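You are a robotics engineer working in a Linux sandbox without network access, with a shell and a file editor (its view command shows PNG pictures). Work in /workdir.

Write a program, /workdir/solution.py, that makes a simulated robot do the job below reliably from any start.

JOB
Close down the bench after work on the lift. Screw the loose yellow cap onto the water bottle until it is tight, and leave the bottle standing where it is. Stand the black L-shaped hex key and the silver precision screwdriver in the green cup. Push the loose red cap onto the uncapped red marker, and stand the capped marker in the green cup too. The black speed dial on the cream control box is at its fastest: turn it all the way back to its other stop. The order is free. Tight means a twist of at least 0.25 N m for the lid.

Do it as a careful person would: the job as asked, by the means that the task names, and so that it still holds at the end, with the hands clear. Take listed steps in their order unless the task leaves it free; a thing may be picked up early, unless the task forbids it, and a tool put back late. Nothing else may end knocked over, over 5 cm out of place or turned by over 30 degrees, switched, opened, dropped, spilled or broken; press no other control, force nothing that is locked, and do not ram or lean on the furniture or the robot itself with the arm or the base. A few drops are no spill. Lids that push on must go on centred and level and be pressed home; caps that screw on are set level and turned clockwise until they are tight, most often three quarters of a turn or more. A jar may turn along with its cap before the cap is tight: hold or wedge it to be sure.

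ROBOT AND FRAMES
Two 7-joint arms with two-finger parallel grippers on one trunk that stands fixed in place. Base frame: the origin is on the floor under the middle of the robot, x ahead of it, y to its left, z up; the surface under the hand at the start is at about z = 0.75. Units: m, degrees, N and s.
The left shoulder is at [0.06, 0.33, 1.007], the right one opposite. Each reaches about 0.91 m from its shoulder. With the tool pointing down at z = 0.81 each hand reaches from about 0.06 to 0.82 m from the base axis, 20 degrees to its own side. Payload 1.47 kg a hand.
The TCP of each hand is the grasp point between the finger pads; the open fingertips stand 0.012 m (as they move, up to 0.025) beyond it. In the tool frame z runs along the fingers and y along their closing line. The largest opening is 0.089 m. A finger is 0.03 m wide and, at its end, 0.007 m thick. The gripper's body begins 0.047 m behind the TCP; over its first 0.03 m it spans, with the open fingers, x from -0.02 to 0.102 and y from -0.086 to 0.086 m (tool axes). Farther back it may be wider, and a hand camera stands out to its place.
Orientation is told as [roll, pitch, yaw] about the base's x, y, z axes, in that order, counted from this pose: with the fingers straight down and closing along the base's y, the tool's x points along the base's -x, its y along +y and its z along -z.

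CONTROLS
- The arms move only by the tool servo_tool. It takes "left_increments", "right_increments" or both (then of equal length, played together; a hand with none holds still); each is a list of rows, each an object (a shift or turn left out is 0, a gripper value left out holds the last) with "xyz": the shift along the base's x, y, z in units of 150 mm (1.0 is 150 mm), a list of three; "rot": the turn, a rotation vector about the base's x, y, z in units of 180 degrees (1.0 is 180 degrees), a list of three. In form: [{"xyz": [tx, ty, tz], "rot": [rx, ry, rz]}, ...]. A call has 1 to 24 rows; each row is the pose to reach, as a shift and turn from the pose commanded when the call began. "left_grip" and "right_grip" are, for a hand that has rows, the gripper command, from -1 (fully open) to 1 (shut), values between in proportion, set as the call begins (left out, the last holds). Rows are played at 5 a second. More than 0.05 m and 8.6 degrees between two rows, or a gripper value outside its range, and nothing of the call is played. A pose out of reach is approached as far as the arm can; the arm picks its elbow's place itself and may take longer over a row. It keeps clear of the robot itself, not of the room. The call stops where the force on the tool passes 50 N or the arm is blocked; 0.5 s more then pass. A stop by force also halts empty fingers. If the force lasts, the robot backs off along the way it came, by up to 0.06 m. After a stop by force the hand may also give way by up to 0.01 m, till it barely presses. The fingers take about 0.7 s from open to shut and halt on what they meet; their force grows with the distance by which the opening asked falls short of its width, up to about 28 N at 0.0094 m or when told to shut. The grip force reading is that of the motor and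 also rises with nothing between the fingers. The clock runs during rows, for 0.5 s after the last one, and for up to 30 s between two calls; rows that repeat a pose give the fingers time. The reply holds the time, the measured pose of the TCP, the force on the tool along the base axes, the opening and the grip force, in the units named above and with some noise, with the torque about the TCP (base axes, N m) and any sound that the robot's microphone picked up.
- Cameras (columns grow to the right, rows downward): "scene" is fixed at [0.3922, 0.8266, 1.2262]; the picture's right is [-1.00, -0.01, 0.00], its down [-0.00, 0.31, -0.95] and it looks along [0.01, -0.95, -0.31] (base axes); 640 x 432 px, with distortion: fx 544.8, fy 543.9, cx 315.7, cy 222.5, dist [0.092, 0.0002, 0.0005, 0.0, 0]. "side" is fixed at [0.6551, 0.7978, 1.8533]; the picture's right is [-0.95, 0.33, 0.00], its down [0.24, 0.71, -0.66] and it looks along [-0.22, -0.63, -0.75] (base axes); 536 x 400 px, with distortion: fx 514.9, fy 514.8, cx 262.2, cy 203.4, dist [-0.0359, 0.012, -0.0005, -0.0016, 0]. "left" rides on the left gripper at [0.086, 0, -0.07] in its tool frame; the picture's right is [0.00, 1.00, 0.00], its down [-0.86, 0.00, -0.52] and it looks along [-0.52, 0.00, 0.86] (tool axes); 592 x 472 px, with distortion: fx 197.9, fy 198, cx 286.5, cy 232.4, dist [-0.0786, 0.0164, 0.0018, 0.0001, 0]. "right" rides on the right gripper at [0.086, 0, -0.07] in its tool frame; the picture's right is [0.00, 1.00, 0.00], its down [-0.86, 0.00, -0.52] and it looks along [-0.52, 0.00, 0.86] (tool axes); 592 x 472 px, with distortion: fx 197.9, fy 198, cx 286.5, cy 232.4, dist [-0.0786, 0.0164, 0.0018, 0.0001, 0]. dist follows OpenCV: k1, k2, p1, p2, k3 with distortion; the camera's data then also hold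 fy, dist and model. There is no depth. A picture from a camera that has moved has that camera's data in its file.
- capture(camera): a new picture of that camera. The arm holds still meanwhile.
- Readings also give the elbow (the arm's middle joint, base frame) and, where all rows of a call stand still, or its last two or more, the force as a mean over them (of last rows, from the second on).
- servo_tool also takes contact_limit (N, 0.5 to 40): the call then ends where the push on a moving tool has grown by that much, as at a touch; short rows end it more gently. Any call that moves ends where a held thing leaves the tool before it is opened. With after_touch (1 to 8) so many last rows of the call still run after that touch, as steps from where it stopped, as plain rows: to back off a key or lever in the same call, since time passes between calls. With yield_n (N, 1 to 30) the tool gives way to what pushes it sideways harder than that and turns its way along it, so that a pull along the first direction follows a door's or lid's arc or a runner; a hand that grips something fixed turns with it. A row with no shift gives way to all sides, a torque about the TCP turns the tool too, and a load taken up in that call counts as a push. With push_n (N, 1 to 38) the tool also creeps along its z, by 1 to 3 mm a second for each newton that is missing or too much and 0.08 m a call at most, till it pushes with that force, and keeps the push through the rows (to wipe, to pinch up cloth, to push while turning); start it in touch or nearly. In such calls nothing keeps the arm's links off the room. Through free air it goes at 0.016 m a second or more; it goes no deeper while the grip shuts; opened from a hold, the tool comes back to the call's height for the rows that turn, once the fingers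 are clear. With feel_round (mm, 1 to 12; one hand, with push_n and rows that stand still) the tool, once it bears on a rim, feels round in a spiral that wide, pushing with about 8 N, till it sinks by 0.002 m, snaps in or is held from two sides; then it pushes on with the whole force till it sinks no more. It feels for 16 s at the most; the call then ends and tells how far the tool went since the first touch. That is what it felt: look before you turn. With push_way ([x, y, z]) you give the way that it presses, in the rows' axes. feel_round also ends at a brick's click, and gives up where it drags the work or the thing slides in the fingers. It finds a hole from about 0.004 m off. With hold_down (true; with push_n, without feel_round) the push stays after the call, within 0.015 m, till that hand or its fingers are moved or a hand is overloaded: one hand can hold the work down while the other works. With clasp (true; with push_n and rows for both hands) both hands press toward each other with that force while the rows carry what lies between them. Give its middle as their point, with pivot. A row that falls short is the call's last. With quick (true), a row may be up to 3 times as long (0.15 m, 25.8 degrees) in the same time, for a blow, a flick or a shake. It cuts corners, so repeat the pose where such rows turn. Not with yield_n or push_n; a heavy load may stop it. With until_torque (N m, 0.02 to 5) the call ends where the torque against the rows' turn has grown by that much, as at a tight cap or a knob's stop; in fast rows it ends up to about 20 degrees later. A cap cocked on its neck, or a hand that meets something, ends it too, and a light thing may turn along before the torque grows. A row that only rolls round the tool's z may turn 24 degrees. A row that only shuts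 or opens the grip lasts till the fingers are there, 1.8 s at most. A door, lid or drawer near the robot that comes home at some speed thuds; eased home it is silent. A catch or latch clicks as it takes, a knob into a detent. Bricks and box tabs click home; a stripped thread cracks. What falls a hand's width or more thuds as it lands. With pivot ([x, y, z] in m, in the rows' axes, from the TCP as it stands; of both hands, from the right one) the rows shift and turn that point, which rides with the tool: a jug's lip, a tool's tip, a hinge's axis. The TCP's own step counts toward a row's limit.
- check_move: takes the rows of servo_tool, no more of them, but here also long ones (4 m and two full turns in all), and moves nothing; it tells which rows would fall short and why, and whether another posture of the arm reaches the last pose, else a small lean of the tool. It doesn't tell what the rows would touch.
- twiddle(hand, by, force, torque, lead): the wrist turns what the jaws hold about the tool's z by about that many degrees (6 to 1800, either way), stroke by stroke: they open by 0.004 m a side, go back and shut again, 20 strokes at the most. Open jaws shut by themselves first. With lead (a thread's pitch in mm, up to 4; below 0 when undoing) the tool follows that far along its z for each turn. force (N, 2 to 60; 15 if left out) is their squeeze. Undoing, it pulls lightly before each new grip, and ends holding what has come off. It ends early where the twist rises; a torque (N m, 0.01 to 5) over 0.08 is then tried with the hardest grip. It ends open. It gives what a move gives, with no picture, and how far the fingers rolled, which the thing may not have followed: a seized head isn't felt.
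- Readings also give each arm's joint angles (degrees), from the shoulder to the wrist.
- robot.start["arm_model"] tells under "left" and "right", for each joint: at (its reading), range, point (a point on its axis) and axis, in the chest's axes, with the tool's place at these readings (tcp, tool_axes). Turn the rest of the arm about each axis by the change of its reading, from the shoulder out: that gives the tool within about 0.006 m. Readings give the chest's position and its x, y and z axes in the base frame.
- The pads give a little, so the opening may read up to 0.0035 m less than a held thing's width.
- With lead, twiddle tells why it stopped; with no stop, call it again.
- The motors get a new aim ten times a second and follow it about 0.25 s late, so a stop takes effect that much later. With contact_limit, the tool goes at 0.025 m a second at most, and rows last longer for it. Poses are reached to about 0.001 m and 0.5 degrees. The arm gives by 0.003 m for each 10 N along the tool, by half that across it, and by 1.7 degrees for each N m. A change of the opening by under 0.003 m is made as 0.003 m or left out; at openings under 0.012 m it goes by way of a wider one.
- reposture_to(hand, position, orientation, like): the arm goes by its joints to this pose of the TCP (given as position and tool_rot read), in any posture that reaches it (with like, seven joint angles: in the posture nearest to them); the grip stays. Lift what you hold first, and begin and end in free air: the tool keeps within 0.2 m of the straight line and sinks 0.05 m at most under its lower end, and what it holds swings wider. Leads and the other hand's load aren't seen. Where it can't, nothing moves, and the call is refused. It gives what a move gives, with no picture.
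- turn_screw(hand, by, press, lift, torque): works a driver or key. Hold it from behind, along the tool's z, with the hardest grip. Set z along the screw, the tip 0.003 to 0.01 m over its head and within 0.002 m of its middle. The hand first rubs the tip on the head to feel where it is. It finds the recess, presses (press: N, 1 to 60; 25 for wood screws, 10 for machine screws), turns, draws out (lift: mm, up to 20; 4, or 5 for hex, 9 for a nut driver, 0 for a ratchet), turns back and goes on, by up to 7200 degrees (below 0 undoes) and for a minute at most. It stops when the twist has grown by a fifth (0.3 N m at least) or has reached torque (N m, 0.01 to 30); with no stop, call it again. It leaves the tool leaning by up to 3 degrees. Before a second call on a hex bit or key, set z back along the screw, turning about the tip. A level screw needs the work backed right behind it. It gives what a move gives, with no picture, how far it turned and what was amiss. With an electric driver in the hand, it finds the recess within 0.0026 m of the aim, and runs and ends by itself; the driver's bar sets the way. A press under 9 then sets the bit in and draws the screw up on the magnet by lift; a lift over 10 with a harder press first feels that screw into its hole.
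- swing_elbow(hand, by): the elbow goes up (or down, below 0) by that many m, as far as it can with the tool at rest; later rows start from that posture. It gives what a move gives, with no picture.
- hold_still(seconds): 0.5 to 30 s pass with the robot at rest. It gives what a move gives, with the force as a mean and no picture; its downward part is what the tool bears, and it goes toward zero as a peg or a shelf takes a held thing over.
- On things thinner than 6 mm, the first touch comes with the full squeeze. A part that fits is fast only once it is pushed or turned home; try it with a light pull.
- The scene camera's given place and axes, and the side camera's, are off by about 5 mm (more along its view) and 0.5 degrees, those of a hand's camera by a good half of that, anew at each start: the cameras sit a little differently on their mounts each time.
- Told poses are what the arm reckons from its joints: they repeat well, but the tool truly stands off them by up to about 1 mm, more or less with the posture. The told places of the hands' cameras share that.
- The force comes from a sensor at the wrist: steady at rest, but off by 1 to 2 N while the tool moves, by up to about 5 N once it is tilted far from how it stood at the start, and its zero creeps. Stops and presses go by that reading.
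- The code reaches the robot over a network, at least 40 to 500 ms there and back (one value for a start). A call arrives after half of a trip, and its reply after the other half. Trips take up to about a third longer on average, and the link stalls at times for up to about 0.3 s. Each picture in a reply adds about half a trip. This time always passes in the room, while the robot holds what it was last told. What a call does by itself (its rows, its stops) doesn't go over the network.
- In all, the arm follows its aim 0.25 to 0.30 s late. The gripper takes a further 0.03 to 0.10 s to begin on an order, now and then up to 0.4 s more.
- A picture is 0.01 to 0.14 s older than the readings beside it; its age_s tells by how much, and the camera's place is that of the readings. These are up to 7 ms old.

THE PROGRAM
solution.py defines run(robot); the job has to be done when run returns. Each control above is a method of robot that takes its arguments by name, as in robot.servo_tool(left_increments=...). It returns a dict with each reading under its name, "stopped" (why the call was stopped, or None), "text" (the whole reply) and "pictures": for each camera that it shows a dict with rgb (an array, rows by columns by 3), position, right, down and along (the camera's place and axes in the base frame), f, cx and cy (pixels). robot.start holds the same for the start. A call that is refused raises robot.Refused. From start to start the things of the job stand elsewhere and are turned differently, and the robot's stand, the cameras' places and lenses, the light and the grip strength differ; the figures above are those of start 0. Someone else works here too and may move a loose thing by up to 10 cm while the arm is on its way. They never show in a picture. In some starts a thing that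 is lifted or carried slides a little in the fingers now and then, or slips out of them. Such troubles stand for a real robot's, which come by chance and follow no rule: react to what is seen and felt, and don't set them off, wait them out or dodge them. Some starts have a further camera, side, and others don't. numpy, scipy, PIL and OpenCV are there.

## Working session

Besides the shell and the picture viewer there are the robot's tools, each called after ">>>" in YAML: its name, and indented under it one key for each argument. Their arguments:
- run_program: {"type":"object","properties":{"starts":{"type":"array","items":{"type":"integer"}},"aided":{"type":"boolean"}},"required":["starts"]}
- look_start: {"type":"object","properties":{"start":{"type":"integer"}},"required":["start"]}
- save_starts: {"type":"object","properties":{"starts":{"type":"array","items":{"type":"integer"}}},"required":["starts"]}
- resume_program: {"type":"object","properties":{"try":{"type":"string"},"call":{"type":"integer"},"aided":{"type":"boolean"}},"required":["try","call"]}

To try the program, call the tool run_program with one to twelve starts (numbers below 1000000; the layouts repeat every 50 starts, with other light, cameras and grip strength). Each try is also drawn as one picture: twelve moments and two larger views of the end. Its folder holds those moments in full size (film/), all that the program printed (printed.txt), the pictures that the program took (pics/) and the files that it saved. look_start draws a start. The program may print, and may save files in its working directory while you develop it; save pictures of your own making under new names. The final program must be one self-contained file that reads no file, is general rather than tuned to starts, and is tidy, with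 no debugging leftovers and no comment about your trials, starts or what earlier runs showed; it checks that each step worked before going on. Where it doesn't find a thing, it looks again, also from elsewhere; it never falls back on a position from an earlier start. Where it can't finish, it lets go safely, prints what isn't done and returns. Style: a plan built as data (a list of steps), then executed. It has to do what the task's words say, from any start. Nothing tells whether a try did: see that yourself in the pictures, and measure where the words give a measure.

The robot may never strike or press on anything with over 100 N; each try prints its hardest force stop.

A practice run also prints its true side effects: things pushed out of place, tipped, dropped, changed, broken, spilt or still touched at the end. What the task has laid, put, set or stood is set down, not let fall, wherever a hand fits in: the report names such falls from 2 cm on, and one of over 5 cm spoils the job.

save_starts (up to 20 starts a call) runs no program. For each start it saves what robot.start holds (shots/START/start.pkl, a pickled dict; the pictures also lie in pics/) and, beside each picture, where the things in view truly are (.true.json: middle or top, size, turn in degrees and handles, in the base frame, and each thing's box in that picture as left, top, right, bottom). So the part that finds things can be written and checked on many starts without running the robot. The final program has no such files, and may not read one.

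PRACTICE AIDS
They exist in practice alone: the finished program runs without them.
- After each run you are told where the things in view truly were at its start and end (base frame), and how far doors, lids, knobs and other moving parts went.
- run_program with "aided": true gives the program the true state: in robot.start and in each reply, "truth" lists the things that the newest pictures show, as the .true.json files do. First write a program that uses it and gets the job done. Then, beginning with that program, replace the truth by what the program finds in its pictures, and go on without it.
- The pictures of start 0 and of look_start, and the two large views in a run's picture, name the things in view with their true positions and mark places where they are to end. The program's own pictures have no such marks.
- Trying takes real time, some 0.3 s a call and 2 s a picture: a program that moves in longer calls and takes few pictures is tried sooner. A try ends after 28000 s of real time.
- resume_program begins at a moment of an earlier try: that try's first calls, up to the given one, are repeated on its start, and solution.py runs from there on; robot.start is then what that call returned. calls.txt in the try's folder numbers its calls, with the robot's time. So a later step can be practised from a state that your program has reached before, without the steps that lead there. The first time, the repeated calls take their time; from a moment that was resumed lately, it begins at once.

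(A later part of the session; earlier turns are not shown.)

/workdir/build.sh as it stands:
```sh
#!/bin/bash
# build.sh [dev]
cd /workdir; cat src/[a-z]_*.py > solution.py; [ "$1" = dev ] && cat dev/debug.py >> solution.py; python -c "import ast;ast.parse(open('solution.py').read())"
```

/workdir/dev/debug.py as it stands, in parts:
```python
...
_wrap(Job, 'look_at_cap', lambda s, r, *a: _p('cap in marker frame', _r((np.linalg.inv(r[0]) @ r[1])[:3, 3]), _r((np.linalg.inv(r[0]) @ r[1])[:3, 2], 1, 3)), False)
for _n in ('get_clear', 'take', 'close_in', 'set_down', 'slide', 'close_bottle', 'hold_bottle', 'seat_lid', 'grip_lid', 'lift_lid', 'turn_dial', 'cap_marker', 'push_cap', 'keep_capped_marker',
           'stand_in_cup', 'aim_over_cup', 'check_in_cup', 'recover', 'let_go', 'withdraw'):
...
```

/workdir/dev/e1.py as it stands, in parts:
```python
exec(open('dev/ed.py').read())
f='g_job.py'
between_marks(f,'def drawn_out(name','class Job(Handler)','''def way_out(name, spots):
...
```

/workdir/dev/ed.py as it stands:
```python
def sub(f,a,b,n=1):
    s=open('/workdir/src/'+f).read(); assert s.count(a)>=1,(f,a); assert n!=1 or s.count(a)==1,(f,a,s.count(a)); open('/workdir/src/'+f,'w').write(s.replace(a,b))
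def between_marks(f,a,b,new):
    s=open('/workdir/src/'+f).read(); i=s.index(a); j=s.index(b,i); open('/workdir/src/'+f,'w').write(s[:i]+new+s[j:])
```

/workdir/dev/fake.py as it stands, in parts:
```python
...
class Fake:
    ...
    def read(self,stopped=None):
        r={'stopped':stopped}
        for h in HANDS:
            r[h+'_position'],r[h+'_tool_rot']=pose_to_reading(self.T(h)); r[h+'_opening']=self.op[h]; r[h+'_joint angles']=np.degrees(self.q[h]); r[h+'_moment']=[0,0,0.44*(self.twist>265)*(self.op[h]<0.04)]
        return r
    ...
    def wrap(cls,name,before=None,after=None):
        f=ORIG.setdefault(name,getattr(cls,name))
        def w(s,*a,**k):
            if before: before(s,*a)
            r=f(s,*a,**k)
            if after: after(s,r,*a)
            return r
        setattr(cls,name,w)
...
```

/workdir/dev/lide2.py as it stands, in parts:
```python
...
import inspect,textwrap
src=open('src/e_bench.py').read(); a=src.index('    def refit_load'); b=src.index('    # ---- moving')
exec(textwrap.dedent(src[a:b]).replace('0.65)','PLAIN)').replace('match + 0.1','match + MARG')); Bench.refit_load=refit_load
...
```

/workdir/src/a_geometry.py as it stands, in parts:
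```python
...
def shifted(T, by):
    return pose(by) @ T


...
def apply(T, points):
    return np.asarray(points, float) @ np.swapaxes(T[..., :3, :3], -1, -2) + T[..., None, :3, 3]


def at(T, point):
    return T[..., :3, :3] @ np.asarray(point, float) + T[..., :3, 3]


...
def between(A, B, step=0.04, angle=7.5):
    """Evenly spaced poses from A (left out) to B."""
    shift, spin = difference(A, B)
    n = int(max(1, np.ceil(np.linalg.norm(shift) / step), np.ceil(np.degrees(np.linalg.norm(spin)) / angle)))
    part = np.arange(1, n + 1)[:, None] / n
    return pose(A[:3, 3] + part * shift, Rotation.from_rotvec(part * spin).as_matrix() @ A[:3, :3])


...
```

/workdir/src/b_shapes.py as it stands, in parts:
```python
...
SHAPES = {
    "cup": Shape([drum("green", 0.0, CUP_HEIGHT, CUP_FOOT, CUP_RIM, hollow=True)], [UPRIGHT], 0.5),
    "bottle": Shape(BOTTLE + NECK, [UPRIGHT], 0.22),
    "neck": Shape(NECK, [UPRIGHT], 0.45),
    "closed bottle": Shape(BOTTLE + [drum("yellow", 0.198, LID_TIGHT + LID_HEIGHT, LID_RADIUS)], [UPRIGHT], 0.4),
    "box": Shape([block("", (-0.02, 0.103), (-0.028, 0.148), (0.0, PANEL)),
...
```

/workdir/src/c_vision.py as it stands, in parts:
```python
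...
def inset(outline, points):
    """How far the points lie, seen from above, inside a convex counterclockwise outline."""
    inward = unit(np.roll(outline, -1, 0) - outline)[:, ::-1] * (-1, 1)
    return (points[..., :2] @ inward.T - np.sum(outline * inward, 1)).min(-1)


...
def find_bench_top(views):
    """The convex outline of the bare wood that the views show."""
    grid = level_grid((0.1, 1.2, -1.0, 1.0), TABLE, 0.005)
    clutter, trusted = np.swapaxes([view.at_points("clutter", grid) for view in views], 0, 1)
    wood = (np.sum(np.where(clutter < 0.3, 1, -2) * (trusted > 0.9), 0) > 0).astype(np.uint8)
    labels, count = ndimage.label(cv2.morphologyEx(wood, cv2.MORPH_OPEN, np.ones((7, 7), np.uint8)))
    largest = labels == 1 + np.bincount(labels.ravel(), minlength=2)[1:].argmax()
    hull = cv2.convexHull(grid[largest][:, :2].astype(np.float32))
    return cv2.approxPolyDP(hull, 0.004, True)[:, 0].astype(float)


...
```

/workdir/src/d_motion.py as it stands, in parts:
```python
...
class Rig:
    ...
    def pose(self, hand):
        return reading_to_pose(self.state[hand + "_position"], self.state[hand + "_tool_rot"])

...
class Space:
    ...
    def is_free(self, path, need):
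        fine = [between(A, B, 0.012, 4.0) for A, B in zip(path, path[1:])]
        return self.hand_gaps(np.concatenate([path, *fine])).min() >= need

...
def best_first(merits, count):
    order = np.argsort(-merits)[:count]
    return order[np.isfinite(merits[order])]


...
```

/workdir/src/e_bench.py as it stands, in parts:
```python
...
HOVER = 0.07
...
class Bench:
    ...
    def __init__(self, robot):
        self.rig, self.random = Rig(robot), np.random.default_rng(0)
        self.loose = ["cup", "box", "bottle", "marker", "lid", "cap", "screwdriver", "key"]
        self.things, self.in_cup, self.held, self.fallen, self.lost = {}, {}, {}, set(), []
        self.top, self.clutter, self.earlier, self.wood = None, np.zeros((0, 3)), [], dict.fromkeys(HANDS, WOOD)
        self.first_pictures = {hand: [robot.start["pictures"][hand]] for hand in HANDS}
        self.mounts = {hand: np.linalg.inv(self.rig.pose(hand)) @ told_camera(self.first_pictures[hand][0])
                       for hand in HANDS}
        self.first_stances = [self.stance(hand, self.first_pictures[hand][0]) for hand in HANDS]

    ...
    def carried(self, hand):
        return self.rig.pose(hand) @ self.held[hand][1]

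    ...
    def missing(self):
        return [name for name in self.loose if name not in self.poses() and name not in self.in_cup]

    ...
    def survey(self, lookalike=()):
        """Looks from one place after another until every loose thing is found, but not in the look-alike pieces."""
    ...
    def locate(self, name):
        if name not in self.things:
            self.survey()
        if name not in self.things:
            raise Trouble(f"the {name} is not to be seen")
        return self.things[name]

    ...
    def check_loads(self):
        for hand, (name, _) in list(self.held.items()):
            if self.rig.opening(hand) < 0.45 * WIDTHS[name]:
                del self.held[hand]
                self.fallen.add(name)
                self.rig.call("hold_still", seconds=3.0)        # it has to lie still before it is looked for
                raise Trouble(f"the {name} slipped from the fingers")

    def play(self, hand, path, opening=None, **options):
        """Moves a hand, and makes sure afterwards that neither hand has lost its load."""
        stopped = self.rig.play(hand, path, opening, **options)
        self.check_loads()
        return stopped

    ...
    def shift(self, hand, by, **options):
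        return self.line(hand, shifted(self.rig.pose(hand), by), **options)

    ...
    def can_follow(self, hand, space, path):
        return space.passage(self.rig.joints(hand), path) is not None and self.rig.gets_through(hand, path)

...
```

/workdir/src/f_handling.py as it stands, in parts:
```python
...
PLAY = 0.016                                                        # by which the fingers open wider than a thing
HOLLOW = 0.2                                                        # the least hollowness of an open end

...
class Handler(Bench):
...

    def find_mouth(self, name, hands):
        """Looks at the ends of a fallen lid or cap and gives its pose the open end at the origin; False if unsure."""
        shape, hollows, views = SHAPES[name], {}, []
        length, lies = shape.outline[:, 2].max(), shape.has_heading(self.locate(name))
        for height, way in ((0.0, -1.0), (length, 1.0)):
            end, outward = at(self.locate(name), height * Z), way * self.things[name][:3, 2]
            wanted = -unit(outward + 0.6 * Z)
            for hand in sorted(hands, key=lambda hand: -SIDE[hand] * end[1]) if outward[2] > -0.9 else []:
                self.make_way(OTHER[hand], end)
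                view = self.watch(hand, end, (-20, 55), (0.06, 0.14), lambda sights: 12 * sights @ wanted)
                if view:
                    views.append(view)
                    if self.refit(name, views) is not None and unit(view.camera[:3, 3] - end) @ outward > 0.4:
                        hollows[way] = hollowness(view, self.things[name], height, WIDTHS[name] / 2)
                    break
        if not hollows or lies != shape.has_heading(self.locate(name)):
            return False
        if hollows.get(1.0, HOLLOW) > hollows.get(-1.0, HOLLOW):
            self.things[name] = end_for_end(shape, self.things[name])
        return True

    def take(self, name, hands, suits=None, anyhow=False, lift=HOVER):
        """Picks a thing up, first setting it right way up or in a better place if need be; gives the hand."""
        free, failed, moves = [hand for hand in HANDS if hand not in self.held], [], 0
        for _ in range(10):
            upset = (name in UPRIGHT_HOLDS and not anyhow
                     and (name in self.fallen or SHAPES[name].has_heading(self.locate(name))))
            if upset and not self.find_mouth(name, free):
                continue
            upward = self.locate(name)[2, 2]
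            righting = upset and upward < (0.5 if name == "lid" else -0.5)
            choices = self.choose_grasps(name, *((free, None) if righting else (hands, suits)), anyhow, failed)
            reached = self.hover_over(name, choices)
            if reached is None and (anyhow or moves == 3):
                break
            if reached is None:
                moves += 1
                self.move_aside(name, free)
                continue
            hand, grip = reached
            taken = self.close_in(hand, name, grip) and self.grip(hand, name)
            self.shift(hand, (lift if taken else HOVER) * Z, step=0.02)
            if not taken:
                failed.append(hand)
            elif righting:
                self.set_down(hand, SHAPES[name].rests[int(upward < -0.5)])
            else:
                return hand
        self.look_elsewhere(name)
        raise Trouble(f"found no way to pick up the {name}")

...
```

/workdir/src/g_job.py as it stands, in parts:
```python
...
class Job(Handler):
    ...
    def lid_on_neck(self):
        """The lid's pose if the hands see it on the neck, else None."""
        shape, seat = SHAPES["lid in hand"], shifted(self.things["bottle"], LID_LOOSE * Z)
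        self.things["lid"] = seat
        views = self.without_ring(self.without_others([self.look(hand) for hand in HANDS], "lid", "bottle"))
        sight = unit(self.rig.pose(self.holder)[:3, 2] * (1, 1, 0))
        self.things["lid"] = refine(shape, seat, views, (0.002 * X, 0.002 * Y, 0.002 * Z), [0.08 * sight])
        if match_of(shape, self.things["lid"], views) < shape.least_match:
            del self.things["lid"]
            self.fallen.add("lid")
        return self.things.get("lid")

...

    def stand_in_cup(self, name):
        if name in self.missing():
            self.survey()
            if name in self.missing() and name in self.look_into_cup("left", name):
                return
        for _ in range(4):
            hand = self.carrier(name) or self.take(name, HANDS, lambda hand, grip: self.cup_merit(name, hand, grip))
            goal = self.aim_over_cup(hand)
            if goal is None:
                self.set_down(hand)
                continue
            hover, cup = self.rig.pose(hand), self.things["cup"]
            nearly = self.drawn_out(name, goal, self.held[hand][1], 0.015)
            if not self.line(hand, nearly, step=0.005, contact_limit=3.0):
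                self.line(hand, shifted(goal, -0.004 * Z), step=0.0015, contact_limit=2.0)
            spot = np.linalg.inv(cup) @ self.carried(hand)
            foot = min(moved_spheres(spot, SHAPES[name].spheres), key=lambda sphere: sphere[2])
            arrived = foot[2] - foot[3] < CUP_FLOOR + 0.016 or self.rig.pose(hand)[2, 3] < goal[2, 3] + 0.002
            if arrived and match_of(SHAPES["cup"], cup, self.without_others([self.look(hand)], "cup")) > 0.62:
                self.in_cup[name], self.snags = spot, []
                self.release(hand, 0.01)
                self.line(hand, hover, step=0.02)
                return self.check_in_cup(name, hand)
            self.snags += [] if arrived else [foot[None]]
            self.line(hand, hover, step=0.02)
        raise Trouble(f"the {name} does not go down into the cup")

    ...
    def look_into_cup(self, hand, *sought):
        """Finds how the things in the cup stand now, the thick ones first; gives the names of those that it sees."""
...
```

```bash
cd /workdir; grep -n "fallen" src/*.py dev/*.py | cut -c1-170; python - <<'E'
exec(open('dev/ed.py').read())
sub('c_vision.py','''    """The convex outline of the bare wood that the views show."""''','''    """The convex outline of the bare wood in front of the robot; the things on it can part it into pieces."""''')
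sub('c_vision.py','''    largest = labels == 1 + np.bincount(labels.ravel(), minlength=2)[1:].argmax()
    hull = cv2.convexHull(grid[largest][:, :2].astype(np.float32))
''','''    sizes = np.bincount(labels[abs(grid[..., 1]) < 0.5], minlength=count + 1)[1:]
    large = np.isin(labels, 1 + np.flatnonzero(sizes > 0.04 * sizes.max()))
    hull = cv2.convexHull(grid[large][:, :2].astype(np.float32))
''')
sub('e_bench.py','''self.things, self.in_cup, self.held, self.fallen, self.lost = {}, {}, {}, set(), []''','''self.things, self.in_cup, self.held, self.fallen, self.lost = {}, {}, {}, {}, []''')
sub('e_bench.py','''                del self.held[hand]
                self.fallen.add(name)
''','''                self.fallen[name] = at(self.carried(hand), SHAPES[name].middle)
                del self.held[hand]
''')
sub('g_job.py','''            del self.things["lid"]
            self.fallen.add("lid")
''','''            self.fallen["lid"] = self.things.pop("lid")[:3, 3]
''')
sub('g_job.py','''    def stand_in_cup(self, name):
        if name in self.missing():
            self.survey()
            if name in self.missing() and name in self.look_into_cup("left", name):
                return
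''','''    def fell_into_cup(self, name):
        """Whether a thing that fell near the cup is seen in it."""
        return (name in self.fallen and np.linalg.norm((self.fallen[name] - self.locate("cup")[:3, 3])[:2]) < 0.15
                and name in self.look_into_cup("left", name))

    def stand_in_cup(self, name):
        if name in self.missing():
            self.survey()
            if name in self.missing() and self.fell_into_cup(name):
                return
''')
sub('f_handling.py','''    def find_mouth(self, name, hands):''','''    def lift_inward(self, hand):
        """Lifts a load from near the bench's edge toward its middle; False if it is well inside, or has no way."""
        outline = apply(self.carried(hand), SHAPES[self.held[hand][0]].outline[::6])
        if inset(self.top, outline).min() > WELL_INSIDE - 0.02:
            return False
        start, space = self.rig.pose(hand), self.space(hand)
        shifts = self.random.uniform((-0.14, -0.14, HOVER), (0.14, 0.14, HOVER), (400, 3))
        low, goals = shifted(start, 0.02 * Z), shifted(start, shifts)
        from_edge = np.minimum(inset(self.top, outline + shifts[:, None]).min(-1), WELL_INSIDE)
        merits = space.merits(goals, 0.02) + 60 * from_edge - 20 * np.linalg.norm(shifts[:, :2], axis=1)
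        for goal in goals[best_first(np.where(from_edge > inset(self.top, outline).min(), merits, -np.inf), 90)[::3]]:
            path = np.array([low, *between(low, goal, 0.02), goal])
            if space.is_free(path, 0.01) and self.can_follow(hand, space, path):
                self.play(hand, path)
                return True
        return False

    def find_mouth(self, name, hands):''')
sub('f_handling.py','''            self.shift(hand, (lift if taken else HOVER) * Z, step=0.02)
''','''            if not (taken and lift == HOVER and self.lift_inward(hand)):
                self.shift(hand, (lift if taken else HOVER) * Z, step=0.02)
''')
sub('f_handling.py','''HOLLOW = 0.2 ''','''WELL_INSIDE = 0.13                                                  # the bench's edge, for a thing that may fall
HOLLOW = 0.2 ''')
E
sed -i "s/for _n in ('get_clear',/_wrap(Job, 'lift_inward', lambda s, r, h: r and _p('lifted inward', _r(s.rig.pose(h)[:3, 3], 1000, 0)), False)\nfor _n in ('get_clear',/" dev/debug.py; ./build.sh dev; python dev/top.py $(cd runs; ls -d 037_start11[1-5] 036_start10[34]) | sed 's/\[(.*)\]//'; cat dev/fake.py
```

```text
src/e_bench.py:30:        self.things, self.in_cup, self.held, self.fallen, self.lost = {}, {}, {}, set(), []
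src/e_bench.py:228:                self.fallen.add(name)
src/f_handling.py:122:        """Looks at the ends of a fallen lid or cap and gives its pose the open end at the origin; False if unsure."""
src/f_handling.py:147:                     and (name in self.fallen or SHAPES[name].has_heading(self.locate(name))))
src/g_job.py:175:            self.fallen.add("lid")
036_start103  top [ 0.3  -0.64] [1.2  0.84]
036_start104  top [ 0.35 -0.64] [1.2  0.84]
037_start111  top [ 0.3  -0.68] [1.2  0.79]
037_start112  top [ 0.3  -0.63] [1.2  0.85]
037_start113  top [ 0.3  -0.69] [1.2 0.8]
037_start114  top [ 0.25 -0.57] [1.2  0.89]
037_start115  top [ 0.25 -0.7 ] [1.2  0.79]
"""Kinematic stand-in for the robot, with true poses in place of pictures: tests the planning only."""
import sys,pickle,json,glob,time,traceback
exec(''.join(open(f).read() for f in sorted(glob.glob('src/[a-z]_*.py'))))
S0=pickle.load(open('shots/0/start.pkl','rb'))
def truth_of(i):
    th={}
    for f in glob.glob(f'shots/{i}/pics/*.true.json'):
        for t in json.load(open(f))['things']: th[t['name']]=t
    return th
def lay(n,c,y,rest=0):
    c=np.array([c[0],c[1],0.]); R=SHAPES[n].rests[rest]
    if n=='key':
        T=shifted(turn(Z,y+180)@R,c+0.045*heading(y)-0.0155*heading(y+90))
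        return T if rest or T[:3,0]@heading(y+90)>0 else lay(n,c,y,1)
    if n=='marker': return shifted(turn(Z,y+90)@R,c-0.059*heading(y+90))
    if n=='screwdriver': return shifted(turn(Z,y)@R,c-0.0865*heading(y))
    if n=='box': return shifted(turn(Z,6.)@R,c+(0,0.0027,0))
    return shifted(R,c)
def layout(i):
    rng=np.random.default_rng(i)
    if i<30:
        th=truth_of(i); off=np.array(th['marker cap']['centre'][:2])-(0.37,0.261)
    else: off=np.array([rng.choice([-.05,0,.05]),rng.choice([0,-.05,-.1])])
    W={n:lay(n,np.array(p)+off,-90) for n,p in dict(marker=(.449,.1),cap=(.37,.261),lid=(.65,-.1),box=(.742,.097)).items()}
    clutter=np.concatenate([block('',(x+off[0]-.024,x+off[0]+.024),(y+off[1]-.024,y+off[1]+.024),(TABLE+.015,TABLE+h)).spheres[:,:3] for x,y,h in((.65,.3,.075),(.73,.315,.09),(.81,.3,.11))])
    if i<30:
        for n,t in dict(cup='plastic cup',bottle='water bottle',key='hex key',screwdriver='precision screwdriver').items(): W[n]=lay(n,th[t]['centre'],th[t]['yaw'])
    else:
        for n,(x0,x1,y0,y1),g in(('bottle',(.36,.58,-.22,.24),.03),('cup',(.4,.6,-.1,.35),.026),('key',(.34,.58,.02,.52),.025),('screwdriver',(.35,.6,-.38,-.08),.025)):
            while True:
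                T=lay(n,rng.uniform((x0,y0),(x1,y1))+off,rng.uniform(-180,180))
                pts=np.concatenate([apply(V,SHAPES[m].spheres[:,:3]) for m,V in W.items()]+[clutter])[:,:2]
                if cKDTree(pts).query(apply(T,SHAPES[n].spheres[:,:3])[:,:2])[0].min()>g+0.008: break
            W[n]=T
    return W,clutter
class Fake:
    class Refused(Exception): pass
    def __init__(self):
        self.start=dict(S0); self.arms={h:Arm(S0,h) for h in HANDS}; self.q={h:np.radians(S0[h+'_joint angles']) for h in HANDS}
        self.op={h:FULL_OPEN for h in HANDS}; self.n=self.rows=0; self.width=0; self.twist=0; self.start.update(self.read()); self.worst=0
    def T(self,h): return self.arms[h].forward(self.q[h][None])[0][0]
    def read(self,stopped=None):
        r={'stopped':stopped}
        for h in HANDS:
            r[h+'_position'],r[h+'_tool_rot']=pose_to_reading(self.T(h)); r[h+'_opening']=self.op[h]; r[h+'_joint angles']=np.degrees(self.q[h]); r[h+'_moment']=[0,0,0.44*(self.twist>265)*(self.op[h]<0.04)]
        return r
    def capture(self,camera): return {'pictures':S0['pictures']}
    def check_move(self,**k): return {}
    def hold_still(self,seconds): return self.read()
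    def reposture_to(self,hand,position,orientation,like): self.q[hand]=np.radians(like); self.jumps=getattr(self,'jumps',0)+1; return self.read()
    def servo_tool(self,**k):
        self.n+=1; h='left' if 'left_increments' in k else 'right'; T0=last=self.T(h); arm=self.arms[h]
        if h+'_grip' in k: self.op[h]=(1-k[h+'_grip'])/2*FULL_OPEN or self.width
        for row in k[h+'_increments']:
            T=pose(T0[:3,3]+0.15*np.array(row['xyz']),Rotation.from_rotvec(np.pi*np.array(row['rot'])).as_matrix()@T0[:3,:3]); self.rows+=1
            a,b=difference(last,T); assert np.linalg.norm(a)<0.05 and np.degrees(np.linalg.norm(b))<8.6,('row too long',a,b); last=T
            q,e=arm.approach(self.q[h][None],T[None],4); self.q[h]=np.clip(q[0],arm.low,arm.high)
            err=np.linalg.norm(difference(self.T(h),T)[0])+.3*np.linalg.norm(difference(self.T(h),T)[1])
            if err>0.003 and not self.worst: self.worst=1; print('   SHORT',h,np.degrees(q[0]).round(),[f.name for f in traceback.extract_stack()[3:-2]])
            if 'push_n' in k and 'until_torque' in k:
                self.twist+=8
                if self.twist>265: return self.read('torque')
        return self.read()
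def stub(robot,W,clutter,log):
    def survey(s,*a):
        if s.top is None:
            s.first_views=None; s.lookout_stances(LOOKOUTS[0]); s.lookout_stances(LOOKOUTS[1]); s.top=np.array([(W['cap'][0,3]-.07,-1),(1.2,-1),(1.2,1),(W['cap'][0,3]-.07,1)]); s.things=dict(W); s.clutter=clutter
    Bench.survey=survey; Bench.stance=lambda s,h,p:None; Bench.look=lambda s,h:1; Bench.refit=lambda s,n,v,*a:s.things[n]; Bench.notice_changes=lambda *a:0
    Bench.refit_load=lambda *a:1.0; Job.refit_bottle=lambda s,v:s.things['bottle']; Bench.without_others=lambda s,v,*a:v
    Job.without_ring=lambda s,v:v; globals()["patches_of"]=lambda *a:[1]; Job.lid_on_neck=lambda s:s.things.get('lid'); Job.sits_well=lambda s,T:True
    def rd(s,h): s.nd=getattr(s,'nd',0)+1; s.dial=s.dial if s.nd<2 else 35; return True
    Job.read_dial=rd; robot.start['heard']='snap'; Job.push_cap=lambda s,m,c,feel:s.shift(c,-0.036*s.carried(m)[:3,2]) or True
    Job.look_at_cap=lambda s,m,c,afresh:(s.carried(m),s.carried(c)); Job.find_in_cup=lambda s,n,*a:(1.0,s.in_cup[n])
    class V:
        def cover(s,*a): return np.zeros((9,9),np.uint8)
        def unglared(s,*a): return s
    Bench.look=lambda s,h:V(); globals()['cup_evidence']=lambda *a:np.zeros((3,9,9))
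    g=globals(); g['match_of']=lambda *a:1.0; g['refine']=lambda sh,T,*a,**k:T
    def wrap(cls,name,before=None,after=None):
        f=ORIG.setdefault(name,getattr(cls,name))
        def w(s,*a,**k):
            if before: before(s,*a)
            r=f(s,*a,**k)
            if after: after(s,r,*a)
            return r
        setattr(cls,name,w)
    def setw(w): robot.width=w
    wrap(Handler,'close_in',lambda s,h,n,g:setw(WIDTHS[n]),lambda s,r,h,n,g:log.append('%s:%s%d/%.0f'%(n[:4],h[0],np.degrees(np.arccos(min(1,-s.rig.pose(h)[2,2]))),1e3*s.space(h,[n]).hand_gaps(s.rig.pose(h)))))
    wrap(Job,'hold_bottle',lambda *a:setw(0.062),lambda s,r,h:log.append('hold:%s%d'%(h[0],bearing(s.rig.pose(h)[:3,2]))))
    wrap(Job,'grip_lid',lambda *a:setw(0.032),lambda *a:log.append('+')); wrap(Handler,'set_down',lambda s,h,*a:log.append('RELAY'))
    wrap(Job,'dial_strokes',None,lambda s,r,h:len(r[0]) and log.append('dial:%s%d,%d'%(h[0],np.degrees(np.arccos(-r[0][0,0,2,2])),r[2][0])))
    wrap(Job,"aim_over_cup",None,lambda s,r,h,*a:r is not None and log.append('cup:%s%d/%.0f'%(h[0],np.degrees(np.arccos(-r[2,2])),1e3*s.space(h,loaded=False,opening=s.rig.opening(h)+.01).hand_gaps(r))))
    wrap(Handler,'slide',None,lambda s,r,h:log.append('SLID' if r else 'NOSLIDE')); wrap(Bench,'watch',None,lambda s,r,*a:r is None and log.append('NOWATCH'))
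ORIG={}
if __name__=='__main__':
    import io,contextlib
    for i in eval(sys.argv[1]):
        W,clutter=layout(i); robot=Fake(); log=[]; stub(robot,W,clutter,log); t0=time.time(); out=io.StringIO()
        with contextlib.redirect_stdout(out): run(robot)
        print(i,'%.0fs %dc %dr %dj'%(time.time()-t0,robot.n,robot.rows,getattr(robot,'jumps',0)),' '.join(log))
        for l in dict.fromkeys(out.getvalue().splitlines()):
            if not l.startswith('done'): print('    ',l)
        sys.stdout.flush()
```

```bash
cd /workdir; python - <<'E'
exec(open('dev/ed.py').read())
sub('f_handling.py',"# the bench's edge, for a thing that may fall","# from the bench's edge, where a load is carried")
sub('f_handling.py',"path = np.array([low, *between(low, goal, 0.02), goal])","path = np.array([low, low, *between(low, goal, 0.02), goal])")
s=open('dev/fake.py').read()
s=s.replace("ORIG={}\n","""    wrap(Handler,'lift_inward',None,lambda s,r,h:log.append('in%s%.0f'%('+' if r else '-',100*inset(s.top,apply(s.carried(h),SHAPES[s.held[h][0]].outline)).min())))\nORIG={}\n""")
open('dev/fake.py','w').write(s)
E
./build.sh dev; (timeout 560 python dev/fake.py "range(0,30,2)" > /tmp/f1.txt 2>&1 &) ; timeout 560 python dev/fake.py "range(1,30,2)" > /tmp/f2.txt 2>&1; sleep 8; cat /tmp/f1.txt /tmp/f2.txt | sed 's/dial:[^ ]* //g; s/hold:[^ ]* //' | cut -c1-190
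```

```text
0 41s 133c 1369r 2j lid:r0/40 in-33 + key:r40/13 in+8 cup:r44/6 scre:l37/15 in+13 cup:l40/7 mark:r9/28 in+14 cap:l0/40 in+13 cup:l4/14
        SHORT left [-40.   5.  79.  96. -28.  85.  77.] ['stand_in_cup', 'take', 'hover_over', 'go', '<genexpr>', 'travel', 'play', 'play']
2 42s 126c 1212r 3j lid:r0/40 in-33 + key:l47/31 in-13 cup:l29/9 scre:l38/35 in-15 cup:l45/12 mark:r9/38 in+13 cap:l0/40 in+13 cup:l5/14
4 48s 128c 1243r 4j lid:r0/40 in-33 + key:l44/24 in+13 cup:l35/9 scre:r39/35 in-15 cup:r46/12 mark:r11/15 in+12 cap:l0/40 in+13 cup:l5/14
6 36s 149c 1486r 1j lid:r0/33 in-33 + key:l0/35 SLID key:l47/31 in-14 cup:l36/7 scre:r39/35 in+13 cup:r46/8 mark:r7/32 in+13 cap:l0/40 in+13 cup:l8/14
8 39s 138c 1424r 2j lid:r0/40 in-33 + key:l47/31 in+13 cup:l29/10 scre:r36/36 in+13 cup:r48/11 mark:r2/32 in+13 cap:l1/40 in+13 cup:l9/12
10 47s 138c 1556r 2j lid:r0/40 in-33 + key:l48/30 in-17 cup:l31/6 scre:l27/38 in+13 cup:l55/8 mark:r9/21 in+13 cap:l0/35 in+14 cup:l6/15
12 36s 141c 1502r 3j lid:r0/40 in-33 + key:l46/31 in-23 cup:l34/8 scre:l21/35 in+13 cup:l58/5 mark:r9/26 in+13 cap:l0/20 in+13 cup:l6/15
14 42s 135c 1370r 4j lid:r0/40 in-33 + key:r39/14 in+13 cup:r46/6 scre:l36/12 in-9 cup:l48/9 mark:r43/12 in+14 cap:l12/40 in+14 cup:l9/15
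16 39s 160c 1721r 2j lid:r0/40 in-33 + key:r38/14 in+13 cup:r43/5 scre:l38/35 in+8 cup:l48/11 mark:r8/38 in+13 cap:l0/37 in+14 cup:l5/15
     stand the marker in the cup: could not take aim at the cup
18 29s 134c 1401r 1j lid:r0/30 in-33 + key:l43/33 in+14 cup:l42/8 scre:r19/38 in+13 cup:r62/5 mark:r5/37 in+13 cap:l0/15 in+12 cup:l5/14
20 36s 132c 1349r 4j lid:r0/40 in-33 + key:l46/31 in-22 cup:l37/9 scre:r41/34 in+13 cup:r44/14 mark:r9/38 in+13 cap:l0/40 in+13 cup:l5/14
22 33s 131c 1345r 2j lid:l16/40 in-33 + key:r47/24 in+8 cup:r27/8 scre:r40/35 in-18 cup:r44/8 mark:r11/22 in+13 cap:l0/40 in+13 cup:l5/14
24 27s 128c 1297r 2j lid:r0/40 in-33 + key:r37/34 in+14 cup:r38/7 scre:r49/31 in+13 cup:r34/8 mark:r9/38 in+13 cap:l0/27 in+13 cup:l6/14
26 41s 130c 1363r 1j lid:r0/40 in-33 + key:r37/24 in-18 cup:r44/6 scre:l43/34 in-11 cup:l40/9 mark:r41/10 in-9 cap:l0/28 in+13 cup:l4/14
1 34s 149c 1455r 4j lid:r0/40 in-33 + key:l0/35 SLID key:r47/29 in+13 cup:r24/10 scre:l24/38 in+11 cup:l59/7 mark:r9/38 in+13 cap:l0/40 in+13 cup:l6/11
3 47s 129c 1267r 2j lid:r0/40 in-33 + key:l44/32 in-15 NOWATCH cup:l41/8 scre:l37/36 in-25 cup:l46/8 mark:r10/29 in+13 cap:l0/15 in+12 cup:l4/13
5 45s 127c 1320r 2j lid:r0/40 in-33 + key:r44/14 in-14 cup:r41/9 scre:r39/35 in+13 cup:r44/10 mark:r7/24 in+11 cap:l0/40 in+13 cup:l5/14
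7 31s 131c 1360r 1j lid:r0/40 in-33 + key:l37/20 in-16 cup:l44/5 scre:l22/22 in+9 cup:l62/8 mark:r9/38 in+13 cap:l12/38 in+13 cup:l7/16
9 42s 149c 1446r 2j lid:r0/33 in-33 + key:l5/19 SLID key:l47/31 in-20 cup:l33/9 scre:r49/17 in-14 cup:r38/13 mark:r4/37 in+13 cap:l1/23 in+13 cup:l5/14
11 47s 147c 1394r 5j lid:r0/40 in-33 + key:r19/37 SLID key:l49/25 in+13 cup:l28/9 scre:r42/34 in+13 cup:r43/11 mark:r6/14 in+13 cap:l9/8 in-6 cup:l8/14
13 29s 141c 1364r 1j lid:r0/40 in-33 + key:l0/35 SLID key:l46/31 in-12 cup:l31/8 scre:r18/17 in-17 cup:r63/5 mark:r7/21 in+13 cap:l0/29 in+13 cup:l8/12
15 35s 128c 1314r 2j lid:r0/40 in-33 + key:r49/29 in-19 cup:r29/10 scre:r34/15 in+13 cup:r43/5 mark:r7/27 in+13 cap:l1/40 in+13 cup:l4/14
17 41s 131c 1333r 0j lid:r0/40 in-33 + key:r36/14 in+13 cup:r49/4 scre:r43/34 in+13 cup:r42/7 mark:r10/37 in+13 cap:l0/40 in+13 cup:l6/14
19 45s 128c 1275r 2j lid:r0/40 in-33 + key:l39/14 in+13 cup:l45/7 scre:r39/35 in+14 cup:r44/10 mark:r10/38 in+14 cap:l0/40 in+13 cup:l4/13
21 34s 128c 1277r 1j lid:r0/40 in-33 + key:l45/32 in-19 NOWATCH cup:l40/8 scre:r40/24 in-14 cup:r44/7 mark:r19/5 in-9 cap:l0/40 in+13 cup:l5/14
23 33s 150c 1528r 1j lid:r0/40 in-33 + key:r34/14 SLID key:l52/12 in+7 cup:l30/9 scre:r32/37 in-20 cup:r46/6 mark:r9/38 in+14 cap:l0/17 in+14 cup:l5/14
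25 35s 134c 1415r 2j lid:r0/40 in-33 + key:l47/17 in+13 cup:l30/8 scre:l39/35 in+13 cup:l44/12 mark:r42/5 in-9 cap:l0/40 in+13 cup:l5/14
27 34s 129c 1289r 3j lid:r0/40 in-33 + key:r50/30 in-16 cup:r28/10 scre:r36/36 in-18 cup:r48/11 mark:r10/16 in+14 cap:l12/20 in+12 cup:l7/17
29 24s 130c 1345r 1j lid:r0/40 in-33 + key:l37/17 in-13 cup:l38/6 scre:l25/16 in+13 cup:l56/4 mark:r9/38 in+13 cap:l0/40 in+13 cup:l6/14
```

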